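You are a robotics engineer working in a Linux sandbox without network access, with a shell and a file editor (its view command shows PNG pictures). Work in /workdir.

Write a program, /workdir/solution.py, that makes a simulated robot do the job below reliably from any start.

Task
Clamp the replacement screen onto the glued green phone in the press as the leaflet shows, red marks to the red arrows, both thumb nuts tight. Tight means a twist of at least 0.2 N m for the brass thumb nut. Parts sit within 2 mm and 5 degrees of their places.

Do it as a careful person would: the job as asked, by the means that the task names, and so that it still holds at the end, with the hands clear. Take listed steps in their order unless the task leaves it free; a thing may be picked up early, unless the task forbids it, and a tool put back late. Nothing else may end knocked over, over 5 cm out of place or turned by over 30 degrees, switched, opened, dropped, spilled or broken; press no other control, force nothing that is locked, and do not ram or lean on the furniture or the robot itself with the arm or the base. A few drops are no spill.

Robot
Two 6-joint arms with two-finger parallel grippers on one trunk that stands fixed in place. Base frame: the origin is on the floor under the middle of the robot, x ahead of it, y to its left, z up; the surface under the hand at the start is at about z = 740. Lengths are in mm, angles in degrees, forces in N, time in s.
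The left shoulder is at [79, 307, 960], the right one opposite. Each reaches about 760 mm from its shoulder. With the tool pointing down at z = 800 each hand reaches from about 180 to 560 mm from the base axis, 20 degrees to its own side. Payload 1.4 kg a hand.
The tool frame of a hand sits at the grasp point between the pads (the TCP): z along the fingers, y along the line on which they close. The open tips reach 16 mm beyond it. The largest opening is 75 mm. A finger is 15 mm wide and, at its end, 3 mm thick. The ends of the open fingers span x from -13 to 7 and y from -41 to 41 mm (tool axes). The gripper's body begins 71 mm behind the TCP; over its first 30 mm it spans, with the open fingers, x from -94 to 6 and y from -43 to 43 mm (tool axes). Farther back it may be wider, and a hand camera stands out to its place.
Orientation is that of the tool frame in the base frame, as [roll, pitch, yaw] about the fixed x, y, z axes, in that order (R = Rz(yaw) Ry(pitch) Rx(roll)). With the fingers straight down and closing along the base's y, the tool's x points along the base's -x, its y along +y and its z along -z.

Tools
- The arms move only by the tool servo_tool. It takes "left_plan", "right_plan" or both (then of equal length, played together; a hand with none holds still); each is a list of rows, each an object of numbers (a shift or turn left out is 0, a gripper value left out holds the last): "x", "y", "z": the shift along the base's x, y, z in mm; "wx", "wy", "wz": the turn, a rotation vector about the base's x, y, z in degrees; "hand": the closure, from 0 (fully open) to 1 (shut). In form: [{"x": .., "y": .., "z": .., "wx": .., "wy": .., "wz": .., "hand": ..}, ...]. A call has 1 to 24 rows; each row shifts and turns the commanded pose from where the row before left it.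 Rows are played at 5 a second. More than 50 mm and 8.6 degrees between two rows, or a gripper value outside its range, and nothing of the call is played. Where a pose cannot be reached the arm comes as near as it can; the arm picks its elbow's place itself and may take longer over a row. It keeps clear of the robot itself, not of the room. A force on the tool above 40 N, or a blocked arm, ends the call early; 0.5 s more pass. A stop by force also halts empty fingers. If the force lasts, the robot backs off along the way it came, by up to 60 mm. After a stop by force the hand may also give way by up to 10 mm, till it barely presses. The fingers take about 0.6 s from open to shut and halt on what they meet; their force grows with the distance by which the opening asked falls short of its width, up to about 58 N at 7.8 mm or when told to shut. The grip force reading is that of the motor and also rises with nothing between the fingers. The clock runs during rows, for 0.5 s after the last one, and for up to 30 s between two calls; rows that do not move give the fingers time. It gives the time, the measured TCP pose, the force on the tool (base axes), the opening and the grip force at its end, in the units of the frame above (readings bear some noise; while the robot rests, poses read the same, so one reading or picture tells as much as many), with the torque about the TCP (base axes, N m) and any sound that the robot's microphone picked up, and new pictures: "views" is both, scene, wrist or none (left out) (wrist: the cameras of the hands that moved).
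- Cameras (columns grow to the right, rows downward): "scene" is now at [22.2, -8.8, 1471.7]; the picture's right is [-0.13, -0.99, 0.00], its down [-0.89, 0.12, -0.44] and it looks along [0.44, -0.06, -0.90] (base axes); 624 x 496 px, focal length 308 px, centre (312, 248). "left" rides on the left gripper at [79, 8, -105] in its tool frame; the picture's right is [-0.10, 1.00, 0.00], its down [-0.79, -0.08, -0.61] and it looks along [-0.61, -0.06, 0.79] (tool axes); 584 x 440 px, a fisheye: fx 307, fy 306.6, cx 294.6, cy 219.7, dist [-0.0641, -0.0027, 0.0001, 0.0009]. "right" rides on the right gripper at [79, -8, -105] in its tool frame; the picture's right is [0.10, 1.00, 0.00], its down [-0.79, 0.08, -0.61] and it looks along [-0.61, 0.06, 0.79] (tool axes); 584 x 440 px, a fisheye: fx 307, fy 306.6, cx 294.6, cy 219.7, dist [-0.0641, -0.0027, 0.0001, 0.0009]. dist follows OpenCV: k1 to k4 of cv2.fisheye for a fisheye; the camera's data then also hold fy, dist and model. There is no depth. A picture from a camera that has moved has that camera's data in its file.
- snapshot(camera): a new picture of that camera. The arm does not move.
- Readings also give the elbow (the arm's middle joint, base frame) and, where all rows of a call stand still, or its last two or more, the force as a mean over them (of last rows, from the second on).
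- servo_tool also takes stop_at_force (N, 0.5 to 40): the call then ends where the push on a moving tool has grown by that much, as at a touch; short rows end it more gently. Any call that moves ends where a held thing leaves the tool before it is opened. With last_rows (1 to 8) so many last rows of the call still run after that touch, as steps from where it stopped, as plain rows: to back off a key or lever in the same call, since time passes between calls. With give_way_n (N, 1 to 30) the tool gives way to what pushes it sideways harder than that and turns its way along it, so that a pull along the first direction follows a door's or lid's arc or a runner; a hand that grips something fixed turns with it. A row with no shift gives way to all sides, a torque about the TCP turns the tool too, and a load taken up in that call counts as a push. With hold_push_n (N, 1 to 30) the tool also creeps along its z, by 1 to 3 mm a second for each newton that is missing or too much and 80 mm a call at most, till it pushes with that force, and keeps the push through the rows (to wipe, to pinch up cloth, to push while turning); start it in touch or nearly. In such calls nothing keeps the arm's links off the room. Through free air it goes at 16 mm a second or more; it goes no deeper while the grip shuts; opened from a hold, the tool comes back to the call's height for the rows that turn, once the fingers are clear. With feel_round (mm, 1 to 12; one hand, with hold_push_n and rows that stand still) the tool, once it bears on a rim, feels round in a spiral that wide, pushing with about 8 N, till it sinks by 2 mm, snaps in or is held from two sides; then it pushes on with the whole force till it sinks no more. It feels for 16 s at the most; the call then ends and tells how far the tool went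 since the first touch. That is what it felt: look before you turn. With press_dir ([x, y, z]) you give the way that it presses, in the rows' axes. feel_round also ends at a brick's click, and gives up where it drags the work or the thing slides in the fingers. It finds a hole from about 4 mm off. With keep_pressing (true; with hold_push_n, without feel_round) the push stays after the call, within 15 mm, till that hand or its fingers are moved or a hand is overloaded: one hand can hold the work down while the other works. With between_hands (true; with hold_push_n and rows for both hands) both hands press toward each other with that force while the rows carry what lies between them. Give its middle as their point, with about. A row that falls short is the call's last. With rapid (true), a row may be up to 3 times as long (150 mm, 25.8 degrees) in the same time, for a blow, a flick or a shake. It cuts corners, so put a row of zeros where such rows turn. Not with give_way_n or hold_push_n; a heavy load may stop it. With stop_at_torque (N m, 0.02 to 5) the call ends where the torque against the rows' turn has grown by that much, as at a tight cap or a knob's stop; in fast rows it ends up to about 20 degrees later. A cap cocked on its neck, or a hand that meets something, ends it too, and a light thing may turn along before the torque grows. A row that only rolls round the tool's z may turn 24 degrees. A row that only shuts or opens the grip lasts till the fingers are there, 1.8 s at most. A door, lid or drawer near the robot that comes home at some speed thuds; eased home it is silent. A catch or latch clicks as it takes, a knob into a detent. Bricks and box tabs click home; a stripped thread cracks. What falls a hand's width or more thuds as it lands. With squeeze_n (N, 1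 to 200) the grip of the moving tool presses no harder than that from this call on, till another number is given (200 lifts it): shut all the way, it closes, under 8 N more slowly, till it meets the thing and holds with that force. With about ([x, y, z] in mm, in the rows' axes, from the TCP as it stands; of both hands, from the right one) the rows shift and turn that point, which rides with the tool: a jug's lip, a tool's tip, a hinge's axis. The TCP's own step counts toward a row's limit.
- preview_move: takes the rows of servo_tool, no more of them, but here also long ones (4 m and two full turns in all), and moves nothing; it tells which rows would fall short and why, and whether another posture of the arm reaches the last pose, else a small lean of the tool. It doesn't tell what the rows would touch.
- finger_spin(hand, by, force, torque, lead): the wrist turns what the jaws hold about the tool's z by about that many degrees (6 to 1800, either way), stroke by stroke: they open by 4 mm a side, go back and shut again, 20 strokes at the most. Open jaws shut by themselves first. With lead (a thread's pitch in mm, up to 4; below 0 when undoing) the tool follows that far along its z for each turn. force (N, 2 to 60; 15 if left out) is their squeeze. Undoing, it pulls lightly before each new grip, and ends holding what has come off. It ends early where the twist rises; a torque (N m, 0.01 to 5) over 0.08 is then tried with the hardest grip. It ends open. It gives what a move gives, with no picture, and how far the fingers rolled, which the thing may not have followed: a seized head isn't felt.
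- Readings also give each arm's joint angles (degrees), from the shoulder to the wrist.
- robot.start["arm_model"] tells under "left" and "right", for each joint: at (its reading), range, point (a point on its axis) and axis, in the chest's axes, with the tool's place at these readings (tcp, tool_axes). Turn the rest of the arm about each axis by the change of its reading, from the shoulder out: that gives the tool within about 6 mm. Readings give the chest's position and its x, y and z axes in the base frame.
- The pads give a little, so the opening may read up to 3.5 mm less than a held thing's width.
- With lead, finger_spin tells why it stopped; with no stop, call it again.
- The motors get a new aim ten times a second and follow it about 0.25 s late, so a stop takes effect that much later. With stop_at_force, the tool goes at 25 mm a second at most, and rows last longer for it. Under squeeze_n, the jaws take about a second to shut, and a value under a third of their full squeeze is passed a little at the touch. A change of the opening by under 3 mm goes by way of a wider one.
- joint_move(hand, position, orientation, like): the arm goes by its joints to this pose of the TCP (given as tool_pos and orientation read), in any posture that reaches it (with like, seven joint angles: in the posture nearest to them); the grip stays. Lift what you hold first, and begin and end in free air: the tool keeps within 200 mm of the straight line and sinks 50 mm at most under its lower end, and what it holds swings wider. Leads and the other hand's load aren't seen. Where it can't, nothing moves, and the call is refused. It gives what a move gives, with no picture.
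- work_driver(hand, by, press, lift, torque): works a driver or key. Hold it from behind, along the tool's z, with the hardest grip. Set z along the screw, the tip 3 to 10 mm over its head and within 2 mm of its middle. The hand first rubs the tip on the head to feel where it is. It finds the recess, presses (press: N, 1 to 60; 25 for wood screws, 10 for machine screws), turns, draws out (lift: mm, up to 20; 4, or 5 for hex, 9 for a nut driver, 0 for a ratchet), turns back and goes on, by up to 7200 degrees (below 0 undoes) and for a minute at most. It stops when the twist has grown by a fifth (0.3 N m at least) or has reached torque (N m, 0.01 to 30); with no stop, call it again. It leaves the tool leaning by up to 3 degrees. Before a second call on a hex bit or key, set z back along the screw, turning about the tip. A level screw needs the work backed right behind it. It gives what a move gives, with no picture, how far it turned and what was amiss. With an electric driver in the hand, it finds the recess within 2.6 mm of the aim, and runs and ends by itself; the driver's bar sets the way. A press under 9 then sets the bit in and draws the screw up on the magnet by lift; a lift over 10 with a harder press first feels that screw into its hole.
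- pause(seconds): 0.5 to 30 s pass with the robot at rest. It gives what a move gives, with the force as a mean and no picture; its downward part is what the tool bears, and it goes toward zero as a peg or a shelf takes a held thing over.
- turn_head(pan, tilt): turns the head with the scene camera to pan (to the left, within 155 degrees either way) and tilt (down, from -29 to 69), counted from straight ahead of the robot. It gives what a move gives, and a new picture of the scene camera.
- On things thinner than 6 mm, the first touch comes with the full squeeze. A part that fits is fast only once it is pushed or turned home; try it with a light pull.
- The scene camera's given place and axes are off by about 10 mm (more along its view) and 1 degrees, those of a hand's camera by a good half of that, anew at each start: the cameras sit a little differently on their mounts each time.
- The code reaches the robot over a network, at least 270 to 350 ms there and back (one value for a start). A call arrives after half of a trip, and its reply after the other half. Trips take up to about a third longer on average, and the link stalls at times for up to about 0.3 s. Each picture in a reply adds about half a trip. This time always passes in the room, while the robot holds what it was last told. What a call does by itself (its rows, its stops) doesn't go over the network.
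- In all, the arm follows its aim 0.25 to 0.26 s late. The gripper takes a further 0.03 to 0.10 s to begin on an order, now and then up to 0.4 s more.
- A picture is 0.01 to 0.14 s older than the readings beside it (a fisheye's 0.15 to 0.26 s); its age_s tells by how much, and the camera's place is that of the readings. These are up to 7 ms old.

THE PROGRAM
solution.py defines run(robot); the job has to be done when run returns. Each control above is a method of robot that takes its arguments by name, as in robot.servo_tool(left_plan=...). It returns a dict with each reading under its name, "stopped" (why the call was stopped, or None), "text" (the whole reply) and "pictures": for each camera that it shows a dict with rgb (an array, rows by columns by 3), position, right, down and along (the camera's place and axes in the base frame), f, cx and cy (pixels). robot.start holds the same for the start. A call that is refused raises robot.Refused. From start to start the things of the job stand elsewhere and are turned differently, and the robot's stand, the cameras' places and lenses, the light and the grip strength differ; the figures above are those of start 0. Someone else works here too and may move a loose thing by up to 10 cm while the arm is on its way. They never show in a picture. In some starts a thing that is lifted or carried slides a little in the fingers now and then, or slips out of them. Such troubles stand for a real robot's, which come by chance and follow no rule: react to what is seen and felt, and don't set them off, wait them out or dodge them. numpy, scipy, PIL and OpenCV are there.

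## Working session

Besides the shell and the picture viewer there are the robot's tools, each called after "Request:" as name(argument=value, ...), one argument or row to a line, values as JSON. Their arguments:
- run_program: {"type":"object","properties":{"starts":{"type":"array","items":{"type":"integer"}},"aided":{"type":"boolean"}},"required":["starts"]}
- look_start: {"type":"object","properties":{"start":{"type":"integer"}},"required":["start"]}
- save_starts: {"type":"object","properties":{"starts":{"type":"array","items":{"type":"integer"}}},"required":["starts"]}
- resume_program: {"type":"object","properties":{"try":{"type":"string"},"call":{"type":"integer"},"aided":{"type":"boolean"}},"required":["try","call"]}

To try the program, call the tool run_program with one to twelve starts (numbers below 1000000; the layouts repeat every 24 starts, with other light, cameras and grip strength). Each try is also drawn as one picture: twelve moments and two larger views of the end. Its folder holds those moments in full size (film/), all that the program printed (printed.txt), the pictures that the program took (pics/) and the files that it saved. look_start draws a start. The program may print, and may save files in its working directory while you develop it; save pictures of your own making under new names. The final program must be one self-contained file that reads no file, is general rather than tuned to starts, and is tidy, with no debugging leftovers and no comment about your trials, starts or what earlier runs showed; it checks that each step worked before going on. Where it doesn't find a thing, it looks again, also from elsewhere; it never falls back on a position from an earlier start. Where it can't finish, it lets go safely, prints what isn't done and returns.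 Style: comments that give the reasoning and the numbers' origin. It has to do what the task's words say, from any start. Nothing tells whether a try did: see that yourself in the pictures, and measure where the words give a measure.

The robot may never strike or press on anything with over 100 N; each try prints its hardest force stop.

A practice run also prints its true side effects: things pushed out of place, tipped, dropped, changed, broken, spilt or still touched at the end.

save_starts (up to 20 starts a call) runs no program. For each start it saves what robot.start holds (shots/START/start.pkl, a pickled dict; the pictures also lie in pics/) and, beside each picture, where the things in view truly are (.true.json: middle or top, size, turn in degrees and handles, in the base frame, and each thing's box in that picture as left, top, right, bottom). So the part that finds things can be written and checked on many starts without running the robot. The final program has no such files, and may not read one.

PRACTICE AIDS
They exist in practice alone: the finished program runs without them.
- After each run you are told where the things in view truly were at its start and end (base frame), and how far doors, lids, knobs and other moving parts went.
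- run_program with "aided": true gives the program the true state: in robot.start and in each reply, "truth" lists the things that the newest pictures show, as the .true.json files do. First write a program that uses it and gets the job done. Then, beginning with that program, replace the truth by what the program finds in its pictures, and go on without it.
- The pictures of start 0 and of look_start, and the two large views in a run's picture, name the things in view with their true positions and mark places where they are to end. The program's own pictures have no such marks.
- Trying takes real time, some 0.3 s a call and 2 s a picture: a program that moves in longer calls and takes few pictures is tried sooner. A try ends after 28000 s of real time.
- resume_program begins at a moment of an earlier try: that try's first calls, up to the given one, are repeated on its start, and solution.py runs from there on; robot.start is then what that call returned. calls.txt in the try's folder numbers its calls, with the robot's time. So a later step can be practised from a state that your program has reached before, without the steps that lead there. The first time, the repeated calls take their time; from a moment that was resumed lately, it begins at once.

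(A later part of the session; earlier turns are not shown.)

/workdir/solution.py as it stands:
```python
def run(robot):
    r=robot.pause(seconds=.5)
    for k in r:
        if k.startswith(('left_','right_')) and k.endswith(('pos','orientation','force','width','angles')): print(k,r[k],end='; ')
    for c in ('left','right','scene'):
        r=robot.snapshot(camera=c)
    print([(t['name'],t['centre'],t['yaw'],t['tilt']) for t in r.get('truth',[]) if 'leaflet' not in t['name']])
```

```bash
cd /workdir && ls && ls src dev | head -150 && wc -l src/* && cat dev/final.py
```

```text
__pycache__
dev
final_v1.py
pics
runs
shots
solution.py
src
src_v1
src_v10
src_v2
src_v3
src_v4
src_v5
src_v6
src_v7
src_v8
src_v9
start0
view
dev:
a1.py
a10.py
a11.py
a12.py
a13.py
a14.py
a15.py
a16.py
a17.py
a18.py
a19.py
a2.py
a20.py
a21.py
a22.py
a23.py
a24.py
a25.py
a26.py
a27.py
a28.py
a29.py
a3.py
a30.py
a31.py
a32.py
a33.py
a34.py
a35.py
a36.py
a37.py
a38.py
a39.py
a4.py
a40.py
a41.py
a42.py
a43.py
a44.py
a45.py
a46.py
a47.py
a48.py
a49.py
a5.py
a50.py
a51.py
a52.py
a53.py
a54.py
a55.py
a56.py
a57.py
a58.py
a59.py
a6.py
a60.py
a61.py
a62.py
a63.py
a64.py
a7.py
a70.py
a71.py
a72.py
a73.py
a74.py
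a8.py
a9.py
ba.py
base.py
build.sh
dbg.py
e1.py
e10.py
e11.py
e12.py
e13.py
e14.py
e2.py
e20.py
e21.py
e22.py
e23.py
e24.py
e25.py
e26.py
e27.py
e28.py
e3.py
e30.py
e31.py
e32.py
e33.py
e34.py
e4.py
e5.py
e6.py
e7.py
e8.py
e9.py
ed.py
ed1.py
ed2.py
ed3.py
ed4.py
ed5.py
ed6.py
fake.py
final.py
k1.py
k2.py
k3.py
kin.py
l2.sh
lg.sh
lib.py
lint.py
low.py
mk25.py
mk26.py
mkstate.py
mont.py
nl.sh
ov.py
p30.py
p31.py
p32.py
p33.py
p34.py
p35.py
p36.py
p37.py
p38.py
p39.py
p40.py
p41.py
p42.py
p43.py
p44.py
p45.py
p46.py
p47.py
p48.py
p49.py
p50.py
p51.py
p52.py
p53.py
   15 src/00_doc.py
  112 src/10_geom.py
  162 src/20_things.py
  163 src/30_vision.py
  313 src/40_arm.py
  402 src/50_job.py
  641 src/60_steps.py
   18 src/70_run.py
 1826 total
import glob,re
parts=[''.join(l for l in open(f) if not l.rstrip().endswith('#DEV')).strip('\n') for f in sorted(glob.glob('/workdir/src/[0-8]*.py'))]
open('/workdir/solution.py','w').write(parts[0]+'\n'+'\n\n\n'.join(parts[1:])+'\n')
```

```bash
cd /workdir && cp solution.py dev/peek_cur.py && cat dev/peek.py && cat src/00_doc.py src/10_geom.py src/20_things.py src/30_vision.py
```

```text
def run(robot):
    r=robot.pause(seconds=.5)
    for k in r:
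        if k.startswith(('left_','right_')) and k.endswith(('pos','orientation','force','width','angles')): print(k,r[k],end='; ')
    for c in ('left','right','scene'):
        r=robot.snapshot(camera=c)
    print([(t['name'],t['centre'],t['yaw'],t['tilt']) for t in r.get('truth',[]) if 'leaflet' not in t['name']])
"""Clamps the replacement screen onto the glued phone in the press.

The order is the leaflet's: phone into the brackets, screen onto the phone (red marks to the red
arrows), rubber pad, pressure plate over the studs, both thumb nuts on, and tightened in turn.

The scene camera finds the things to within a centimetre or two. The arms are soft and their readings
are some degrees off, so the last millimetres are steered by the hand cameras: outlines of known
size are fitted to a picture that shows both the held part and the press. Where the press or a board
stands too far out for an upright hand, it is drawn near, and pushed back at the end.

Each step checks its result and raises Trouble if that is amiss. The hands are then freed, the bench
is looked at afresh, and the work goes on from whatever is still to do.

Lengths are in mm, angles in degrees, forces in N and twists in N m.
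"""
import itertools
from collections import namedtuple

import cv2
import numpy as np
from scipy.spatial.transform import Rotation


class Trouble(Exception):
    """A step did not work out; the text says what was seen or felt."""


# ---------------------------------------------------------------- poses
# A pose is a 4x4 matrix. A "step" is six numbers: a shift (mm) and a rotation vector (degrees).

def pose(place=(0, 0, 0), axes=np.eye(3)):
    m = np.eye(4)
    m[:3, :3], m[:3, 3] = axes, place
    return m


def shift(x=0.0, y=0.0, z=0.0):
    return pose((x, y, z))


def turn(axis, degrees):
    c, s = np.cos(np.radians(degrees)), np.sin(np.radians(degrees))
    i, j = {'x': (1, 2), 'y': (2, 0), 'z': (0, 1)}[axis]
    m = np.eye(4)
    m[i, i], m[i, j], m[j, i], m[j, j] = c, -s, s, c
    return m


def inv(m):
    return pose(-m[:3, :3].T @ m[:3, 3], m[:3, :3].T)


def carry(m, points):
    return np.asarray(points, float) @ m[:3, :3].T + m[:3, 3]


def from_step(step):
    return pose(step[:3], Rotation.from_rotvec(step[3:], degrees=True).as_matrix())


def to_step(m):
    return np.r_[m[:3, 3], Rotation.from_matrix(m[:3, :3]).as_rotvec(degrees=True)]


def step_map(m):
    """The matrix that rewrites a small step given in frame m as one in m's parent frame."""
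    out = np.kron(np.eye(2), m[:3, :3])
    out[:3, 3:] = np.radians(np.cross(m[:3, 3], m[:3, :3].T).T)
    return out


def slopes_of(function, at):
    """The Jacobian, by small differences."""
    return np.array([function(at + step) - function(at) for step in np.eye(len(at)) * .01]).T / .01


def yaw_of(m):
    return np.degrees(np.arctan2(m[1, 0], m[0, 0]))


def tilt_of(m):
    return np.degrees(np.arccos(np.clip(m[2, 2], -1, 1)))


def flat(x, y, z, yaw=0.0):
    return shift(x, y, z) @ turn('z', yaw)


def level(m, height=None):
    """The same pose without its tilt, and at another height if one is given."""
    return flat(*m[:2, 3], m[2, 3] if height is None else height, yaw_of(m))


def wrap(degrees):
    return (degrees + 180) % 360 - 180


def apart(a, b):
    """Level distance between two poses."""
    return float(np.hypot(*(a[:2, 3] - b[:2, 3])))


def direction(a, b):
    """The yaw that points from one pose to another."""
    x, y = b[:2, 3] - a[:2, 3]
    return np.degrees(np.arctan2(y, x))


def shadow(points, eye):
    """Where the lines of sight to some points pass through the plane z = 0."""
    return eye[:2] + (points - eye)[..., :2] * eye[2] / (eye[2] - points[..., 2:])


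def on_plane(plane, camera, thing):
    """Where a thing appears to be, in a plane's x and y."""
    return shadow((inv(plane) @ thing)[:3, 3], (inv(plane) @ camera)[:3, 3])


def hull_of(*clouds):
    """The area, seen from above, that some point clouds span."""
    return cv2.convexHull(np.vstack(clouds)[:, :2].astype('f4'))


def outside(area, place):
    """How far a pose lies outside an area; below 0 within it."""
    return -cv2.pointPolygonTest(area, place[:2, 3].tolist(), True)

# ---------------------------------------------------------------- the things
# Sizes were measured in close pictures. Each thing's frame has its origin in the middle of its
# top face and x along its length; the red marks and the red arrows are at the -x end.

TABLE = 740.0           # height of the table, as the robot's description gives it
BOARD_TOP = TABLE + 6   # both boards are 6 mm thick ...
RIB_TOP = TABLE + 13    # ... and carry each part on two ribs, 7 mm high
PRESS_TOP = TABLE + 14.5
RIB_X, RIB_WIDTH = 35.5, 8.0
STUD_X, STUD_TOP, PLATE_TOP = 78.0, 36.5, 21.0           # in the press's frame
NUT_HEIGHT, NUT_HEAD, NUT_RADIUS, HUB_RADIUS = 15.0, 9.0, 13.4, 6.0     # a knurled head on a narrower hub

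# An outline is looked for in the mix of red, green and blue in which its inside is the brighter.
MIXES = {'light': (.33, .33, .33), 'dark': (-.4, -.4, -.2), 'red': (1, -.5, -.5), 'green': (-.5, 1, -.5),
         'not green': (.5, -1, .5), 'yellow': (.5, .5, -1), 'blue': (-1, 0, 1), 'not blue': (0, -.5, -.5),
         'glass': (-.4, -.4, -.2), 'brass': (.5, .5, -1), 'steel': (1, 0, -1)}
RED, GLASS, BRASS, STEEL = map(list(MIXES).index, ('red', 'glass', 'brass', 'steel'))


def mixed(rgb, mix):
    grey = rgb @ np.array(list(MIXES.values())[mix], 'f4')
    if mix not in (BRASS, STEEL):
        return grey
    # Bare metal mirrors the room, from near black to near white: only its hue is to be trusted.
    return (np.maximum if mix == BRASS else np.minimum)(grey, 0) * 170 / (rgb.max(-1) + 30)


def box(x0, x1, y0, y1, radius=0.0):
    """Corners of a rectangle, anticlockwise, rounded if a radius is given."""
    r = radius
    middles = [(x1 - r, y1 - r), (x0 + r, y1 - r), (x0 + r, y0 + r), (x1 - r, y0 + r)]
    return np.array([(x + r * np.cos(a), y + r * np.sin(a)) for k, (x, y) in enumerate(middles)
                     for a in np.radians(90 * k + np.linspace(0, 90, 4 if r else 1))])


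def circle(x, y, radius, corners=12):
    a = np.linspace(0, 2 * np.pi, corners, endpoint=False)
    return (x, y) + radius / np.cos(np.pi / corners) * np.c_[np.cos(a), np.sin(a)]


def outline(corners, mix, z=0.0, wall=0.0, spacing=3.0):
    """Sample points along a level outline: place, direction, mix, height of the wall below."""
    corners = np.array(corners, float)
    if cv2.contourArea(corners.astype('f4'), True) < 0:
        corners = corners[::-1]
    samples = []
    for a, b in zip(corners, np.roll(corners, -1, 0)):
        length = np.linalg.norm(b - a)
        count = max(1, int(length / spacing))
        for t in (np.arange(count) + .5) / count:
            samples.append([*(a + t * (b - a)), z, *(b - a) / length, 0, list(MIXES).index(mix), wall])
    return samples


class Shape:
    """What the cameras can see of a thing: its rim, its thickness and its edges."""

    def __init__(self, name, rim, height, samples):
        self.name, self.rim, self.height = name, np.array(rim, float), height
        self.length, self.width = np.ptp(self.rim, axis=0)
        self.samples = samples = np.array(samples, float)
        self.points, self.along = samples[:, :3], samples[:, 3:6]
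        self.mix, self.wall = samples[:, 6].astype(int), samples[:, 7]

    def at(self, place):
        """The thing's body, as a point cloud, when it has that pose."""
        top = np.array(outline(self.rim, 'light', spacing=6))[:, :3]
        return carry(place, np.r_[top, top - (0, 0, self.height)])


def press_shape():
    rim = box(-95, 95, -46, 46, 6)
    edges = outline(rim, 'dark', -.7, 14, 6)
    corner = np.array([(34, 37.5), (68, 37.5), (68, 12.5), (63, 12.5), (63, 30.5), (34, 30.5)])
    for side in (-1, 1):
        edges += outline(corner * (1, side), 'light', 4) + outline(corner * (-1, side), 'light', 4)
        edges += outline([(-91, 28.2 * side), (-91, 39.8 * side), (-78.4, 34 * side)], 'red', .1)
    return Shape('press', rim, 15, edges)


def phone_shape():
    rim = box(-62.2, 61.8, -29.5, 29.5, 7)
    return Shape('phone', rim, 7,
                 outline(rim, 'green', 0, 6) + outline(box(-60.4, 60, -27.7, 27.7, 5), 'not green', -.7)
                 + outline(box(-46.5, -29.4, -22.8, 2.9), 'red', -2.2) + outline(box(-57, -53.3, -7, 7), 'red', -2.2)
                 + outline(box(-24.7, 41.5, -21.8, 21.8), 'dark', -2.2) + outline(box(45.8, 52.4, -7, 7), 'dark', -2.2))


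def screen_shapes():
    """The whole screen, and only its red mark, slit and lens, which show on any background."""
    rim = box(-60, 60, -27.5, 27.5, 5)
    marks = (outline(box(-58.1, -49.45, -23.4, -10.7), 'red', spacing=1.5)
             + outline(box(-55, -53.35, -6.4, 6.4), 'light', spacing=1.5)
             + outline(circle(-54.15, 14.75, 1.3), 'light'))
    return Shape('screen', rim, 2, outline(rim, 'glass', 0, 2) + marks), Shape("screen's mark", rim, 2, marks)


def pad_shape():
    rim = box(-58.8, 58.8, -26.8, 26.8, 5)
    return Shape('pad', rim, 6, outline(rim, 'yellow', -.4, 5.2))


def plate_shape():
    half = np.array([(61.3, -26.9), (87.7, -13), (87.7, 13), (61.3, 26.9)])
    rim = np.r_[half, -half]
    holes = [outline(circle(x, 0, 4), 'not blue') for x in (-STUD_X, STUD_X)]
    return Shape('plate', rim, 8, outline(rim, 'blue', 0, 8) + holes[0] + holes[1])


def nut_shape():
    rim = circle(0, 0, NUT_RADIUS, 36)
    return Shape('nut', rim, NUT_HEIGHT, outline(rim, 'brass', -.4, NUT_HEAD) + outline(circle(0, 0, 3, 8), 'dark'))


def nut_silhouette(lie, eye):
    """How a nut with this pose appears from there, drawn on the plane z = 0."""
    def cylinder(radius, height):
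        return hull_of(shadow(carry(lie, [(x, y, z) for x, y in circle(0, 0, radius, 36) for z in (0, -height)]), eye))

    head, hub = cylinder(NUT_RADIUS, NUT_HEAD), cylinder(HUB_RADIUS, NUT_HEIGHT)
    samples = [sample for one, other in ((head, hub), (hub, head))
               for sample in outline(one[:, 0], 'brass', spacing=1.5) if outside(other, shift(*sample[:2])) > 0]
    return Shape('nut', head[:, 0], NUT_HEIGHT, samples)


def nut_top_shape():
    """Only the hole and the far rim, seen from -x: over the press the near wall mirrors the plate."""
    rim = circle(0, 0, NUT_RADIUS, 36)
    hole = np.array(outline(circle(0, 0, 2.8, 10), 'brass')) * (1, 1, 1, -1, -1, 1, 1, 1)
    return Shape("nut's top", rim, NUT_HEIGHT, [*hole, *(s for s in outline(rim, 'brass', -.4) if s[0] > -3)])


def stud_shape():
    """A stud as it shows against the plate, on an upright plane (y up) through its hole's near edge."""
    rim = np.r_[[(-3, 9)], circle(0, 3, 2.9)[6:], [(3, 3), (3, 9)]]
    return Shape('stud', rim, 0, [sample for sample in outline(rim, 'steel', spacing=1) if sample[1] < 9])


def board_shape(name, length, width):
    rim = box(-length / 2, length / 2, -width / 2, width / 2, 8)
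    return Shape(name, rim, 6, outline(rim, 'dark', -.5, 5, 6))


def finger_shape(opening):
    """The silhouette of both fingers in the tool frame: up the outside, over the tip, down the back."""
    line = np.array([(4.8, 24.9, -67), (7.2, 23.1, -50.1), (7, 7.5, -12.3), (6.9, 2.65, 15.8), (6, 0, 15.3),
                     (-4.4, 0, 15.4), (-16.7, -.1, 1), (-54.8, 2.5, -41)]) + (0, opening / 2, 0)
    samples = []
    for side in (1, -1):
        for a, b, count in zip(line * (1, side, 1), line[1:] * (1, side, 1), (5, 14, 14, 3, 4, 10, 14)):
            for t in np.linspace(0, 1, count + 4)[2:-2]:
                samples.append([*(a + t * (b - a)), *side * (b - a) / np.linalg.norm(b - a),
                                list(MIXES).index('dark'), 0])
    return Shape('fingers', line[:, :2], 0, samples)


PRESS, STUD, NUT, NUT_TOP = press_shape(), stud_shape(), nut_shape(), nut_top_shape()
PHONE, PAD, PLATE = phone_shape(), pad_shape(), plate_shape()
SCREEN, SCREEN_MARKS = screen_shapes()
GREY_BOARD, BLACK_BOARD = board_shape('grey board', 190, 220), board_shape('black board', 220, 260)


# ---------------------------------------------------------------- pictures

class Fit:
    """A thing's pose in a camera's frame, how sure it is, and how well the edges agree."""

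    def __init__(self, seen, information, hits, visible):
        self.seen, self.information, self.hits = seen, information, hits
        self.share = hits / max(visible, 1)


class Picture:
    def __init__(self, shot):
        self.rgb = shot['rgb'].astype('f4')
        axes = np.array([shot['right'], shot['down'], shot['along']]).T
        self.camera = pose(shot['position'], Rotation.from_matrix(axes).as_matrix())
        self.focal = np.array([shot['f'], shot.get('fy', shot['f'])])
        self.centre = np.array([shot['cx'], shot['cy']])
        self.dist = shot.get('dist')
        # The lens blurs light, not grey values: only with the gamma undone does an edge stay put.
        self.light = 255 * (self.rgb / 255) ** 2.2
        self.hidden = np.ones(self.rgb.shape[:2], 'u1')
        self.hidden[3:-3, 3:-3] = 0
        if self.dist is not None:       # a fisheye's picture ends 300 px from its centre
            rows, columns = np.indices(self.hidden.shape)
            self.hidden[np.hypot(columns - self.centre[0], rows - self.centre[1]) > 300] = 1

    def pixels(self, points):
        """Where points given in the camera's frame lie in the picture."""
        if self.dist is None:
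            return points[..., :2] / np.maximum(points[..., 2:], 1) * self.focal + self.centre
        radius = np.linalg.norm(points[..., :2], axis=-1, keepdims=True) + 1e-9
        angle = np.arctan2(radius, points[..., 2:])
        bent = angle * np.polyval([*self.dist[::-1], 1], angle ** 2)
        return points[..., :2] / radius * bent * self.focal + self.centre

    @staticmethod
    def sample(image, pixels, how=cv2.INTER_LINEAR):
        return cv2.remap(image, pixels.astype('f4'), None, how, borderMode=cv2.BORDER_REPLICATE)

    def mask(self, covers):
        """The pixels that are lost to the picture's border or to bodies (point clouds) in the way."""
        hidden = np.zeros_like(self.hidden)
        for points in covers:
            cv2.fillConvexPoly(hidden, cv2.convexHull(self.pixels(points).round().astype('i4')), 1)
        return cv2.dilate(hidden, np.ones((5, 5), 'u1')) | self.hidden

    def edges_of(self, shape, seen):
        """A shape's edges for this view: a wall that faces the camera shows its foot as well."""
        foot = shape.points - shape.wall[:, None] * (0, 0, 1)
        facing = ((inv(seen)[:3, 3] - shape.points) * np.cross(shape.along, (0, 0, 1))).sum(1) > 0
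        top_px, normal = self.normals(seen, shape.points, shape.along)
        wall_px = facing * np.abs(((self.pixels(carry(seen, foot)) - top_px) * normal).sum(1))
        # The two edges of a wall under 3 px wide blur into one, about halfway down.
        blurred = (wall_px > 0) & (wall_px < 3)
        top = np.where(blurred[:, None], (shape.points + foot) / 2, shape.points)
        both = wall_px >= 3
        weight = np.where(blurred, 1 / (1 + wall_px ** 2), np.where(both, .5, 1))
        mirrored = both & (shape.mix == BRASS)      # nothing sure parts a brass wall from its top
        return (np.r_[top, foot[both]], np.r_[shape.along, shape.along[both]],
                np.r_[shape.mix, shape.mix[both]], np.r_[weight * ~mirrored, weight[both]])

    def normals(self, seen, points, along):
        px = self.pixels(carry(seen, points))
        d = self.pixels(carry(seen, points + .1 * along)) - px
        return px, d[:, ::-1] * (-1, 1) / (np.linalg.norm(d, axis=1, keepdims=True) + 1e-9)

    def find_edges(self, px, normal, mix, reach):
        """Along each outward normal, the offset (px) of the nearest strong step, and if there is one."""
        ticks = np.arange(-reach - 3, reach + 3.1, .5)
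        line = px[:, None] + ticks[None, :, None] * normal[:, None]
        sideways = (normal[:, ::-1] * (-1, 1))[:, None]
        grey, light = np.zeros((2, len(px), len(ticks)))
        for m in set(mix):
            for aside in (-1, 0, 1):    # three lines side by side average the grain away
                spots = (line + aside * sideways)[mix == m]
                grey[mix == m] += mixed(self.sample(self.rgb, spots, cv2.INTER_CUBIC), m) / 3
                light[mix == m] += mixed(self.sample(self.rgb if m >= BRASS else self.light, spots, cv2.INTER_CUBIC), m)
        glare = (mix == GLASS) & (grey[:, 0] < -200)        # where black glass mirrors a lamp
        grey[glare], light[glare] = -grey[glare], -light[glare]
        fall = grey[:, 4:-8] - grey[:, 8:-4]
        best = np.argmax(fall * np.exp(-.5 * (ticks[6:-6] / reach) ** 2), 1)
        rows = np.arange(len(px))
        near = best[:, None] + 6 + np.arange(-4, 5)
        slope = light[rows[:, None], near - 1] - light[rows[:, None], near + 1]
        slope = np.maximum(slope - .4 * slope.max(1, keepdims=True), 1e-9)
        found = (fall[rows, best] > 4) & (best > 0) & (best < fall.shape[1] - 1)
        return (slope * ticks[near]).sum(1) / slope.sum(1), found

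    def fit(self, shape, start, expected, spread, covers=(), reaches=(6, 4, 3, 2, 2)):
        """Draws a shape's edges onto the picture's. spread: covariance of a step from `expected`."""
        hidden, prior, seen = self.mask(covers), np.linalg.inv(spread), start
        for reach in reaches:
            points, along, mix, weight = self.edges_of(shape, seen)
            px, normal = self.normals(seen, points, along)
            visible = self.sample(hidden, px[None], cv2.INTER_NEAREST)[0] == 0
            offset, found = self.find_edges(px, normal, mix, reach)
            found &= visible
            slopes = np.array([((self.pixels(carry(seen @ from_step(step), points)) - px) * normal).sum(1)
                               for step in np.eye(6) * .01]).T / .01
            strayed, step = to_step(inv(expected) @ seen), np.zeros(6)
            for scale in np.geomspace(reach, reach / 5, 5):     # outliers lose their say by and by
                say = found * weight / (1 + ((offset - slopes @ step) / scale) ** 2)
                information = slopes.T @ (slopes * say[:, None])
                step = np.linalg.solve(information + prior, slopes.T @ (say * offset) - prior @ strayed)
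            seen = seen @ from_step(step)
        hit = found & (np.abs(offset - slopes @ step) < np.where(mix == BRASS, 1.6, .8))    # hues bleed
        return Fit(seen, information, weight[hit].sum(), weight[visible].sum())

    def from_above(self, plane, half_x, half_y, cell, covers=()):
        """The picture laid flat on a plane (given in the camera's frame); columns run along its x."""
        x, y = np.meshgrid(np.arange(-half_x, half_x, cell), np.arange(-half_y, half_y, cell))
        px = self.pixels(carry(plane, np.dstack([x, y, 0 * x])))
        return (self.sample(self.rgb, px, cv2.INTER_CUBIC),
                self.sample(self.mask(covers), px, cv2.INTER_NEAREST) == 0)

    def search(self, shape, plane, reach, yaws, cell, scales=(1,), covers=()):
        """Slides a shape's edges over a plane. Gives the best score (0 to 1) and its pose."""
        spots = {yaw: shadow(carry(turn('z', yaw), shape.points), inv(plane)[:3, 3]) for yaw in yaws}
        size = int(np.abs(list(spots.values())).max() * max(scales) / cell) + 2
        half = (np.ceil(np.array(reach) / cell) + size) * cell
        image, visible = self.from_above(plane, *half, cell, covers)
        used, slopes = sorted(set(shape.mix)), []
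        for m in used:
            dy, dx = np.gradient(cv2.GaussianBlur(mixed(image, m), (0, 0), 1))
            # Above some 3 grey values a cell only the edge's direction counts, so the light doesn't.
            # Red marks are small, but show even where glass mirrors a lamp: clear ones count threefold.
            worth, faint = (3, 14) if m == RED else (1, 3)
            slopes += [(worth * d * visible / np.sqrt(dx ** 2 + dy ** 2 + faint ** 2)).astype('f4') for d in (dx, dy)]
        layer = 2 * np.searchsorted(used, shape.mix)
        best = (-1, plane)
        for scale in scales:
            for yaw in yaws:
                column, row = (spots[yaw] * scale / cell + size).round().astype(int).T
                inward = carry(turn('z', yaw + 90), shape.along)
                pattern = np.zeros((len(slopes), 2 * size + 1, 2 * size + 1), 'f4')
                np.add.at(pattern, (layer, row, column), inward[:, 0])
                np.add.at(pattern, (layer + 1, row, column), inward[:, 1])
                scores = sum(cv2.matchTemplate(s, p, cv2.TM_CCORR) for s, p in zip(slopes, pattern))
                _, score, _, where = cv2.minMaxLoc(scores / len(layer))
                if score > best[0]:
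                    seen = plane @ flat(*((np.array(where) + size) * cell - half), 0, yaw)
                    seen[:3, 3] /= scale        # what looks larger is nearer
                    best = (score, seen)
        return best

    def nut_spots(self, plane, reach, covers=()):
        """Scores and poses of nut-sized discs that are yellower or brighter than all around them."""
        cell = 1.5
        image, visible = self.from_above(plane, *reach, cell, covers)
        red, green, blue = cv2.split(cv2.GaussianBlur(image, (0, 0), 2 / cell))
        looks = np.dstack([np.maximum(green - blue, 0) * 200 / (red + 30), np.minimum(red, green) * .6])

        def shifted(by):
            return np.roll(looks, np.round(by / cell).astype(int), (0, 1))

        steps = [np.maximum(shifted(8 * way) - shifted(21 * way), 0).sum(2) for way in circle(0, 0, 1)]
        hole = np.min([shifted(7 * way)[..., 1] for way in circle(0, 0, 1, 6)], 0) - looks[..., 1]
        # The leaflet shows nuts too, but in front of those lies paper, which is paler than the table.
        hue, light = np.median(looks[visible], 0)
        paper = cv2.blur(((looks[..., 0] < .6 * hue) & (looks[..., 1] > light)).astype('f4'), (40, 60), anchor=(34, 30))
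        scores = (np.sort(steps, 0)[:3].mean(0) + np.clip(hole, -15, 15)) * (visible & (red >= blue) & (paper < .25))
        peaks = np.argwhere((scores == cv2.dilate(scores, np.ones((25, 25)))) & (scores > 20))
        return [(scores[tuple(peak)], plane @ shift(*(peak[::-1] * cell - reach))) for peak in peaks]
```

```bash
cd /workdir && cat src/40_arm.py
```

```text
# ---------------------------------------------------------------- the arms
# Joints in this program's order: azimuth, shoulder, elbow, wrist pitch, wrist swing, roll.
# Link lengths and ranges are those of robot.start['arm_model'], the ranges less a margin.

UPPER_ARM, FOREARM, WRIST, HAND = 264.0, np.array([-60, 0, 245]), 74.0, np.array([44, 0, 166.3])
JOINT_LIMITS = np.array([140, 115, 165, 86.5, 80, 117])
FINGERTIP = np.array([1, 0, 15.4])      # middle of the flat tips, 11 mm long, in the tool frame
CLEAR = PRESS_TOP + STUD_TOP + 26       # a nut just set on stands 7 mm over its stud; the arm sags by 10
# Friction lets each joint trail its aim by about this much (degrees), going up and going down.
LAGS = np.array([(.2, .7, .3, .28, .38, .35), (-.2, -1.05, -.25, -.3, -.38, -.35)])
SCATTER = .12                           # degrees by which a joint that slips stops short or beyond
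FOLD = np.array([0, -.49, 1, -.51, 0, 0])       # the bend of the elbow that moves the tool least


def pinch(place, depth, yaw, tilt=0.0, lean=0.0):
    """The tool pose in which the fingertips' lowest corner is `depth` under a pose's origin. With no
    yaw the camera is on its -x side; tilt lowers the camera; lean raises one finger over the other."""
    middle = place @ shift(z=5.5 * np.sin(np.radians(abs(tilt))) - depth)
    return middle @ turn('z', yaw) @ turn('x', lean) @ turn('y', 180 - tilt) @ shift(*-FINGERTIP)


def over(tool, height):
    return shift(z=height) @ tool


def aloft(tool):
    """A tool pose, raised so that the fingers and what they hold clear the studs."""
    return over(tool, max(0, CLEAR - carry(tool, FINGERTIP)[2]))


def clears_table(tool):
    """Whether a slanted hand's camera, knuckles and body stay over the boards and the press's base."""
    corners = [(x, side * y, z) for x, y, z in ((100, 25, -95), (0, 63, -67), (-94, 50, -66)) for side in (-1, 1)]
    return carry(tool, corners)[:, 2].min() > PRESS_TOP + 10


class Arm:
    """One arm. `joints` are the motors' readings; `offsets` is what the pictures say must be added
    to them to get the true posture; `anchor` shifts the result so that both arms and the scene camera
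    agree on where the press is. Moves are queued as rows; Body.play sends them."""

    def __init__(self, name, start):
        self.name, self.side = name, 1 if name == 'left' else -1
        self.root, self.anchor = shift(60, 300 * self.side, start['chest position'][2]), np.eye(4)
        self.rows, self.droop = [], 0.0
        # The shape in the fingers, its pose in the tool frame, and the tool's pose as it was taken.
        self.load = self.held = self.taken_at = None
        # Six joint offsets (degrees) and x, y and yaw of the thing last watched, with their covariance.
        self.belief, self.doubt, self.watched = np.zeros(9), np.diag([1, 1, 2, 4, 4, 4, 1, 1, 1.]), None
        self.aim = self.joints = self.last_learned = self.posture(start)
        self.read(start)
        self.mount = inv(self.tool) @ Picture(start['pictures'][name]).camera

    offsets = property(lambda self: self.belief[:6])
    lags = property(lambda self: LAGS + (0, self.droop, 0, 0, 0, 0))
    foot = property(lambda self: self.anchor @ self.root)
    tool = property(lambda self: self.true_tool(self.joints))
    tips = property(lambda self: self.tool @ shift(*FINGERTIP))
    camera = property(lambda self: self.tool @ self.mount)

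    def posture(self, reply):
        a = reply[self.name + '_joint angles']
        q = np.array([-self.side * a[0], a[1], a[3], a[4], self.side * (90 - a[5]), -self.side * a[6]])
        # The angles come in tenths of a degree, nearly 1 mm at the tool; its place is read finer.
        rest = reply[self.name + '_tool_pos'] - self.tool_at(q)[:3, 3]
        return q + np.linalg.pinv(self.levers(q)) @ rest

    def read(self, reply):
        q = self.posture(reply)
        # The readings scatter by up to 0.8 mm at the tool, which on a stretched arm is a degree of
        # FOLD. Within that, the elbow is taken to be where its aim and its friction leave it.
        likely, most = np.clip(self.joints, *self.aim - self.lags), .8 / np.linalg.norm(self.levers(q) @ FOLD)
        self.joints = self.goal = q + .8 * np.clip((likely - q)[2], -most, most) * FOLD
        self.opening = reply[self.name + '_gripper_width']
        self.force, self.torque = np.array(reply[self.name + '_force']), np.array(reply[self.name + '_torque'])

    def note_droop(self):
        """In free air the shoulder trails by one of its two lags; the weight that it bears shifts both."""
        excess = min((self.aim - self.joints - self.lags)[:, 1], key=abs)
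        self.droop = np.clip(self.droop + .6 * excess, -.7, .7)

    def tool_at(self, q):
        return (self.root @ turn('z', q[0]) @ shift(20) @ turn('y', q[1]) @ shift(z=UPPER_ARM)
                @ turn('y', q[2]) @ shift(*FOREARM) @ turn('y', q[3]) @ shift(z=WRIST)
                @ turn('x', q[4]) @ turn('z', q[5]) @ shift(*HAND))

    def levers(self, q):
        """How far each joint shifts the tool, in mm a degree."""
        return slopes_of(lambda q: self.tool_at(q)[:3, 3], q)

    def lowered(self, q, by):
        """The posture in which the shoulder alone has lowered the tool by so many mm."""
        return q - (0, by / self.levers(q)[2, 1], 0, 0, 0, 0)

    def true_tool(self, q):
        return self.anchor @ self.tool_at(q + self.offsets)

    def solve(self, tool):
        """The readings at which the tool truly has this pose, and the arm's length to spare (mm)."""
        hand = inv(self.foot) @ tool @ shift(*-HAND)
        azimuth = np.degrees(np.arctan2(hand[1, 3], hand[0, 3]))
        hand = shift(-20) @ turn('z', -azimuth) @ hand
        pitch, swing = np.degrees([np.arctan2(hand[0, 2], hand[2, 2]) % (2 * np.pi), np.arcsin(-hand[1, 2])])
        roll = yaw_of(turn('x', -swing) @ turn('y', -pitch) @ hand)
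        out, _, up = hand[:3, 3] - turn('y', pitch)[:3, 2] * WRIST
        span, forearm = np.hypot(out, up), np.linalg.norm(FOREARM)
        # The elbow is never quite straightened: what is too far is only pointed at.
        bend = np.arccos(np.clip((span ** 2 - UPPER_ARM ** 2 - forearm ** 2) / (2 * UPPER_ARM * forearm), -1, .988))
        shoulder = np.degrees(np.arctan2(out, up) - np.arctan2(np.sin(bend), UPPER_ARM / forearm + np.cos(bend)))
        elbow = np.degrees(bend - np.arctan2(FOREARM[0], FOREARM[2]))
        q = np.array([azimuth, shoulder, elbow, pitch - shoulder - elbow, swing, roll])
        return q - self.offsets, UPPER_ARM + forearm - span

    def reaches(self, *tools, margin=4):
        """Whether the hand gets to all these poses and over them, with so many mm of arm to spare."""
        postures = map(self.solve, [*tools, *map(aloft, tools)])
        return all(spare > margin and (np.abs(q) < JOINT_LIMITS).all() for q, spare in postures)

    def bearing(self, place):
        return direction(self.foot, place)

    def go(self, tool, pace=1.0):
        """Queues a move by the joints. pace: the share of the longest row that is allowed."""
        goal, spare = self.solve(tool)
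        if spare < -15 or (np.abs(goal) > JOINT_LIMITS + 6).any():
            raise Trouble(f'the {self.name} hand cannot reach {tool[:3, 3].round()}')
        return self.go_joints(np.clip(goal, -JOINT_LIMITS, JOINT_LIMITS), pace)

    def rise(self):
        """Straight up, gently at first."""
        tool = self.true_tool(self.goal)
        if carry(tool, FINGERTIP)[2] < CLEAR - 14:
            self.go(over(tool, 12), .2)
        return self.go(aloft(tool))

    def travel(self, tool):
        """Up, across and down to a pose; with a load at half pace, so that it is never flung."""
        self.rise().go(aloft(tool), .5 if self.load else .99)
        return self.go(tool, .3) if carry(tool, FINGERTIP)[2] < CLEAR else self

    def go_joints(self, goal, pace=1.0):
        # Each joint is aimed beyond its goal by its lag. In small moves one that has stuck with
        # more than that keeps some of the excess, and one that is to stay keeps what it has.
        gap, lag, (up, down) = goal - self.goal, self.aim - self.goal, self.lags
        if np.abs(gap).max() > 3:
            lag = np.clip(lag, down, up)
        lag = np.select([gap > .02, gap < -.02],
                        [np.clip(lag, up, up + LAGS[0]), np.clip(lag, down + LAGS[1], down)], lag)
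        self.goal = goal
        return self.aim_at(np.clip(goal + lag, -JOINT_LIMITS - .8, JOINT_LIMITS + .8), pace)

    def aim_at(self, aim, pace):
        for count in itertools.count(1):
            ahead = np.linspace(1, 0, count + 1) ** (1 if pace >= 1 else 1.7)   # slow moves ease out
            tools = [self.tool_at(aim + share * (self.aim - aim)) for share in ahead]
            # The robot takes shifts in tenths of a mm; between rounded places that error doesn't add up.
            steps = np.array([np.r_[(b.round(1) - a.round(1))[:3, 3], to_step(b @ inv(a))[3:]]
                              for a, b in zip(tools, tools[1:])])
            if (np.linalg.norm(steps.reshape(-1, 2, 3), axis=2) < np.array([49, 8.5]) * pace).all():
                break
        self.rows += [dict(zip(('x', 'y', 'z', 'wx', 'wy', 'wz'), step.tolist())) for step in steps]
        self.aim = aim
        return self

    def slacken(self):
        """Takes back what the aim lies beyond the arm's place; else any jolt makes it slip there."""
        return self.aim_at(self.joints + self.lags.mean(0), .3)

    def sink(self, by):
        """Lowers the tool by the shoulder alone. The other joints are eased, so that friction holds them."""
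        goal = self.lowered(self.joints, by)
        self.goal, aim = goal, np.where(goal == self.joints, (self.aim + goal) / 2, goal + self.lags[0])
        return self.aim_at(aim, .07)

    def wait(self, rows=1):
        self.rows += [{} for _ in range(rows)]
        return self

    def open_to(self, width, rows=1):
        """Queues an opening (mm) and so many rows for the fingers to get there."""
        self.rows.append({'hand': float(np.clip(1 - width / 75, 0, 1))})
        return self.wait(rows - 1)

    def grips(self, width):
        """Whether shut fingers have halted on a thing that wide; the pads give by up to 3.5 mm."""
        return width - 3.5 < self.opening < width + 2

    def covers(self):
        """The fingers and the gripper's body, as point clouds in the camera's frame."""
        finger = np.r_[finger_shape(self.opening).points[:64], [(-55, self.opening / 2, -67)]]
        body = np.array(outline(box(-94, 6, -50, 50), 'dark', -66, spacing=10))[:, :3]
        return [carry(inv(self.mount), cloud)
                for cloud in (finger, finger * (1, -1, 1), np.r_[body, body - (0, 0, 50)])]

    def find_mount(self, picture):
        """The camera sits some millimetres off its given place; its view of the fingers tells where."""
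        fingers, given = finger_shape(self.opening), inv(self.mount)
        into_tool = step_map(self.mount)
        spread = into_tool @ np.diag(np.square([4, 4, 10, .3, .3, .3])) @ into_tool.T
        fits = [picture.fit(fingers, shift(x, y, z) @ given, given, spread, reaches=(10, 6, 3, 2))
                for x in (-8, 0, 8) for y in (-8, 0, 8) for z in (-14, 0, 14)]
        best = max(fits, key=lambda fit: fit.hits)
        return picture.fit(fingers, best.seen, given, spread)

    def learn(self, shape, fit, height):
        """A Kalman step: a thing at rest lies level at a known height and stays where it is."""
        def miss(belief):
            seen = self.tool_at(self.joints + belief[:6]) @ self.mount @ fit.seen
            return to_step(inv(flat(*belief[6:8], height, belief[8])) @ seen)

        # The links bend with the posture: about 0.3 degrees between far ones.
        travel = np.linalg.norm((self.joints - self.last_learned) * (.3, 1, 1, 1, 1, .3))
        self.doubt[:6, :6] += np.eye(6) * min(travel / 60, 1) * .3 ** 2
        self.last_learned = self.joints
        for anew in (shape is not self.watched, True):
            belief, doubt = self.belief.copy(), self.doubt.copy()
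            if anew:
                where = inv(self.anchor) @ self.camera @ fit.seen
                belief[6:] = *where[:2, 3], yaw_of(where)
                doubt[6:], doubt[:, 6:] = 0, 0
                doubt[6:, 6:] = np.eye(3) * 1e4
            slopes, off = slopes_of(miss, belief), miss(belief)
            # Noise: half a pixel on the edges, 0.08 degrees of play in the gears, and the sizes' errors.
            noise = (np.linalg.inv(fit.information * 4 + np.eye(6) * 1e-4)
                     + slopes[:, :6] @ slopes[:, :6].T * .08 ** 2 + np.diag(np.square([.3, .3, .5, .3, .3, .15])))
            weight = np.linalg.inv(slopes @ doubt @ slopes.T + noise)
            if off @ weight @ off < 30:     # else the thing has moved, or is not lying as thought
                gain = doubt @ slopes.T @ weight
                self.belief, self.doubt, self.watched = belief - gain @ off, doubt - gain @ slopes @ doubt, shape
                return


class Body:
    """The robot: sends the arms' rows and keeps their readings up to date."""

    def __init__(self, robot):
        self.robot = robot
        self.arms = self.left, self.right = Arm('left', robot.start), Arm('right', robot.start)

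    def take(self, reply):
        for arm in self.arms:
            arm.read(reply)
        return reply

    def play(self, **options):
        """Plays what is queued, both arms at once."""
        count = max(len(arm.rows) for arm in self.arms)
        plans = {arm: arm.wait(count - len(arm.rows)).rows for arm in self.arms if arm.rows}
        for arm in plans:
            arm.rows = []
        for first in range(0, count, 24):
            rows = {arm.name + '_plan': plan[first:first + 24] for arm, plan in plans.items()}
            reply = self.take(self.robot.servo_tool(**rows, **options))
            if reply['stopped'] or 'out of reach' in reply['text']:
                self.retake_aims()
                raise Trouble(f"a move ended early ({reply['stopped'] or 'out of reach'})")

    def retake_aims(self):
        """Rows count from the commanded poses, which a stop leaves unknown; joint_move sets them anew."""
        for arm in self.arms:
            arm.aim, tool = arm.joints, arm.tool_at(arm.joints)
            angles = Rotation.from_matrix(tool[:3, :3]).as_euler('xyz', degrees=True).tolist()
            try:
                self.take(self.robot.joint_move(hand=arm.name, position=tool[:3, 3].tolist(), orientation=angles))
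            except self.robot.Refused:
                pass    # the reading is within a few millimetres of it, which settle makes up for

    def nudge(self, arm, error):
        """Queues one correction, unless all is within its limit. error: a posture's errors over their limits."""
        arm.note_droop()
        now, slopes = error(arm.joints), slopes_of(error, arm.joints)
        if np.abs(now).max() < 1:
            return False

        def plan(used):     # each joint that moves adds its scatter, so as few as will do are moved
            moved = slopes * used
            step = np.linalg.solve(moved.T @ moved + .05 * np.eye(6), moved.T @ now)
            rest = now - moved @ step
            return (max(np.abs(rest).max(), .75), rest @ rest + np.square(moved * SCATTER).sum()), step

        plans = [plan(used) for used in itertools.product((0, 1), repeat=6) if any(used)]
        arm.go_joints(arm.joints - min(plans, key=lambda plan: plan[0])[1])
        return True

    def settle(self, arm, tool, sideways=1.5, height=1.5, tries=6):
        """Corrects the aim, in free air, till the fingertips are within so many mm of a pose's.
        Tells whether they have come to within twice that."""
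        def error(q):       # a turn about the vertical counts by what it does 60 mm away, a tilt by 30
            now = arm.true_tool(q)
            off = np.r_[carry(now, FINGERTIP) - carry(tool, FINGERTIP), to_step(now @ inv(tool))[3:]]
            return off / (sideways, sideways, height, 2 * height, 2 * height, sideways)

        self.play()
        while tries and self.nudge(arm, error):
            arm.wait()
            self.play()
            tries -= 1
        return np.abs(error(arm.joints)).max() < 2

    def shut(self, squeeze, *arms):
        for arm in arms:
            arm.slacken().open_to(0, 3)
        self.play(squeeze_n=squeeze)

    def bear_down(self, arm, **options):
        """Lets the robot lower the tool till it pushes with 3 N; the soft wrist yields to more."""
        plan = {arm.name + '_plan': [{}] * 12}
        self.take(self.robot.servo_tool(**plan, hold_push_n=3, press_dir=[0, 0, -1], **options))
        arm.aim = arm.joints

    def picture(self, camera):
        return Picture(self.robot.snapshot(camera=camera)['pictures'][camera])
```

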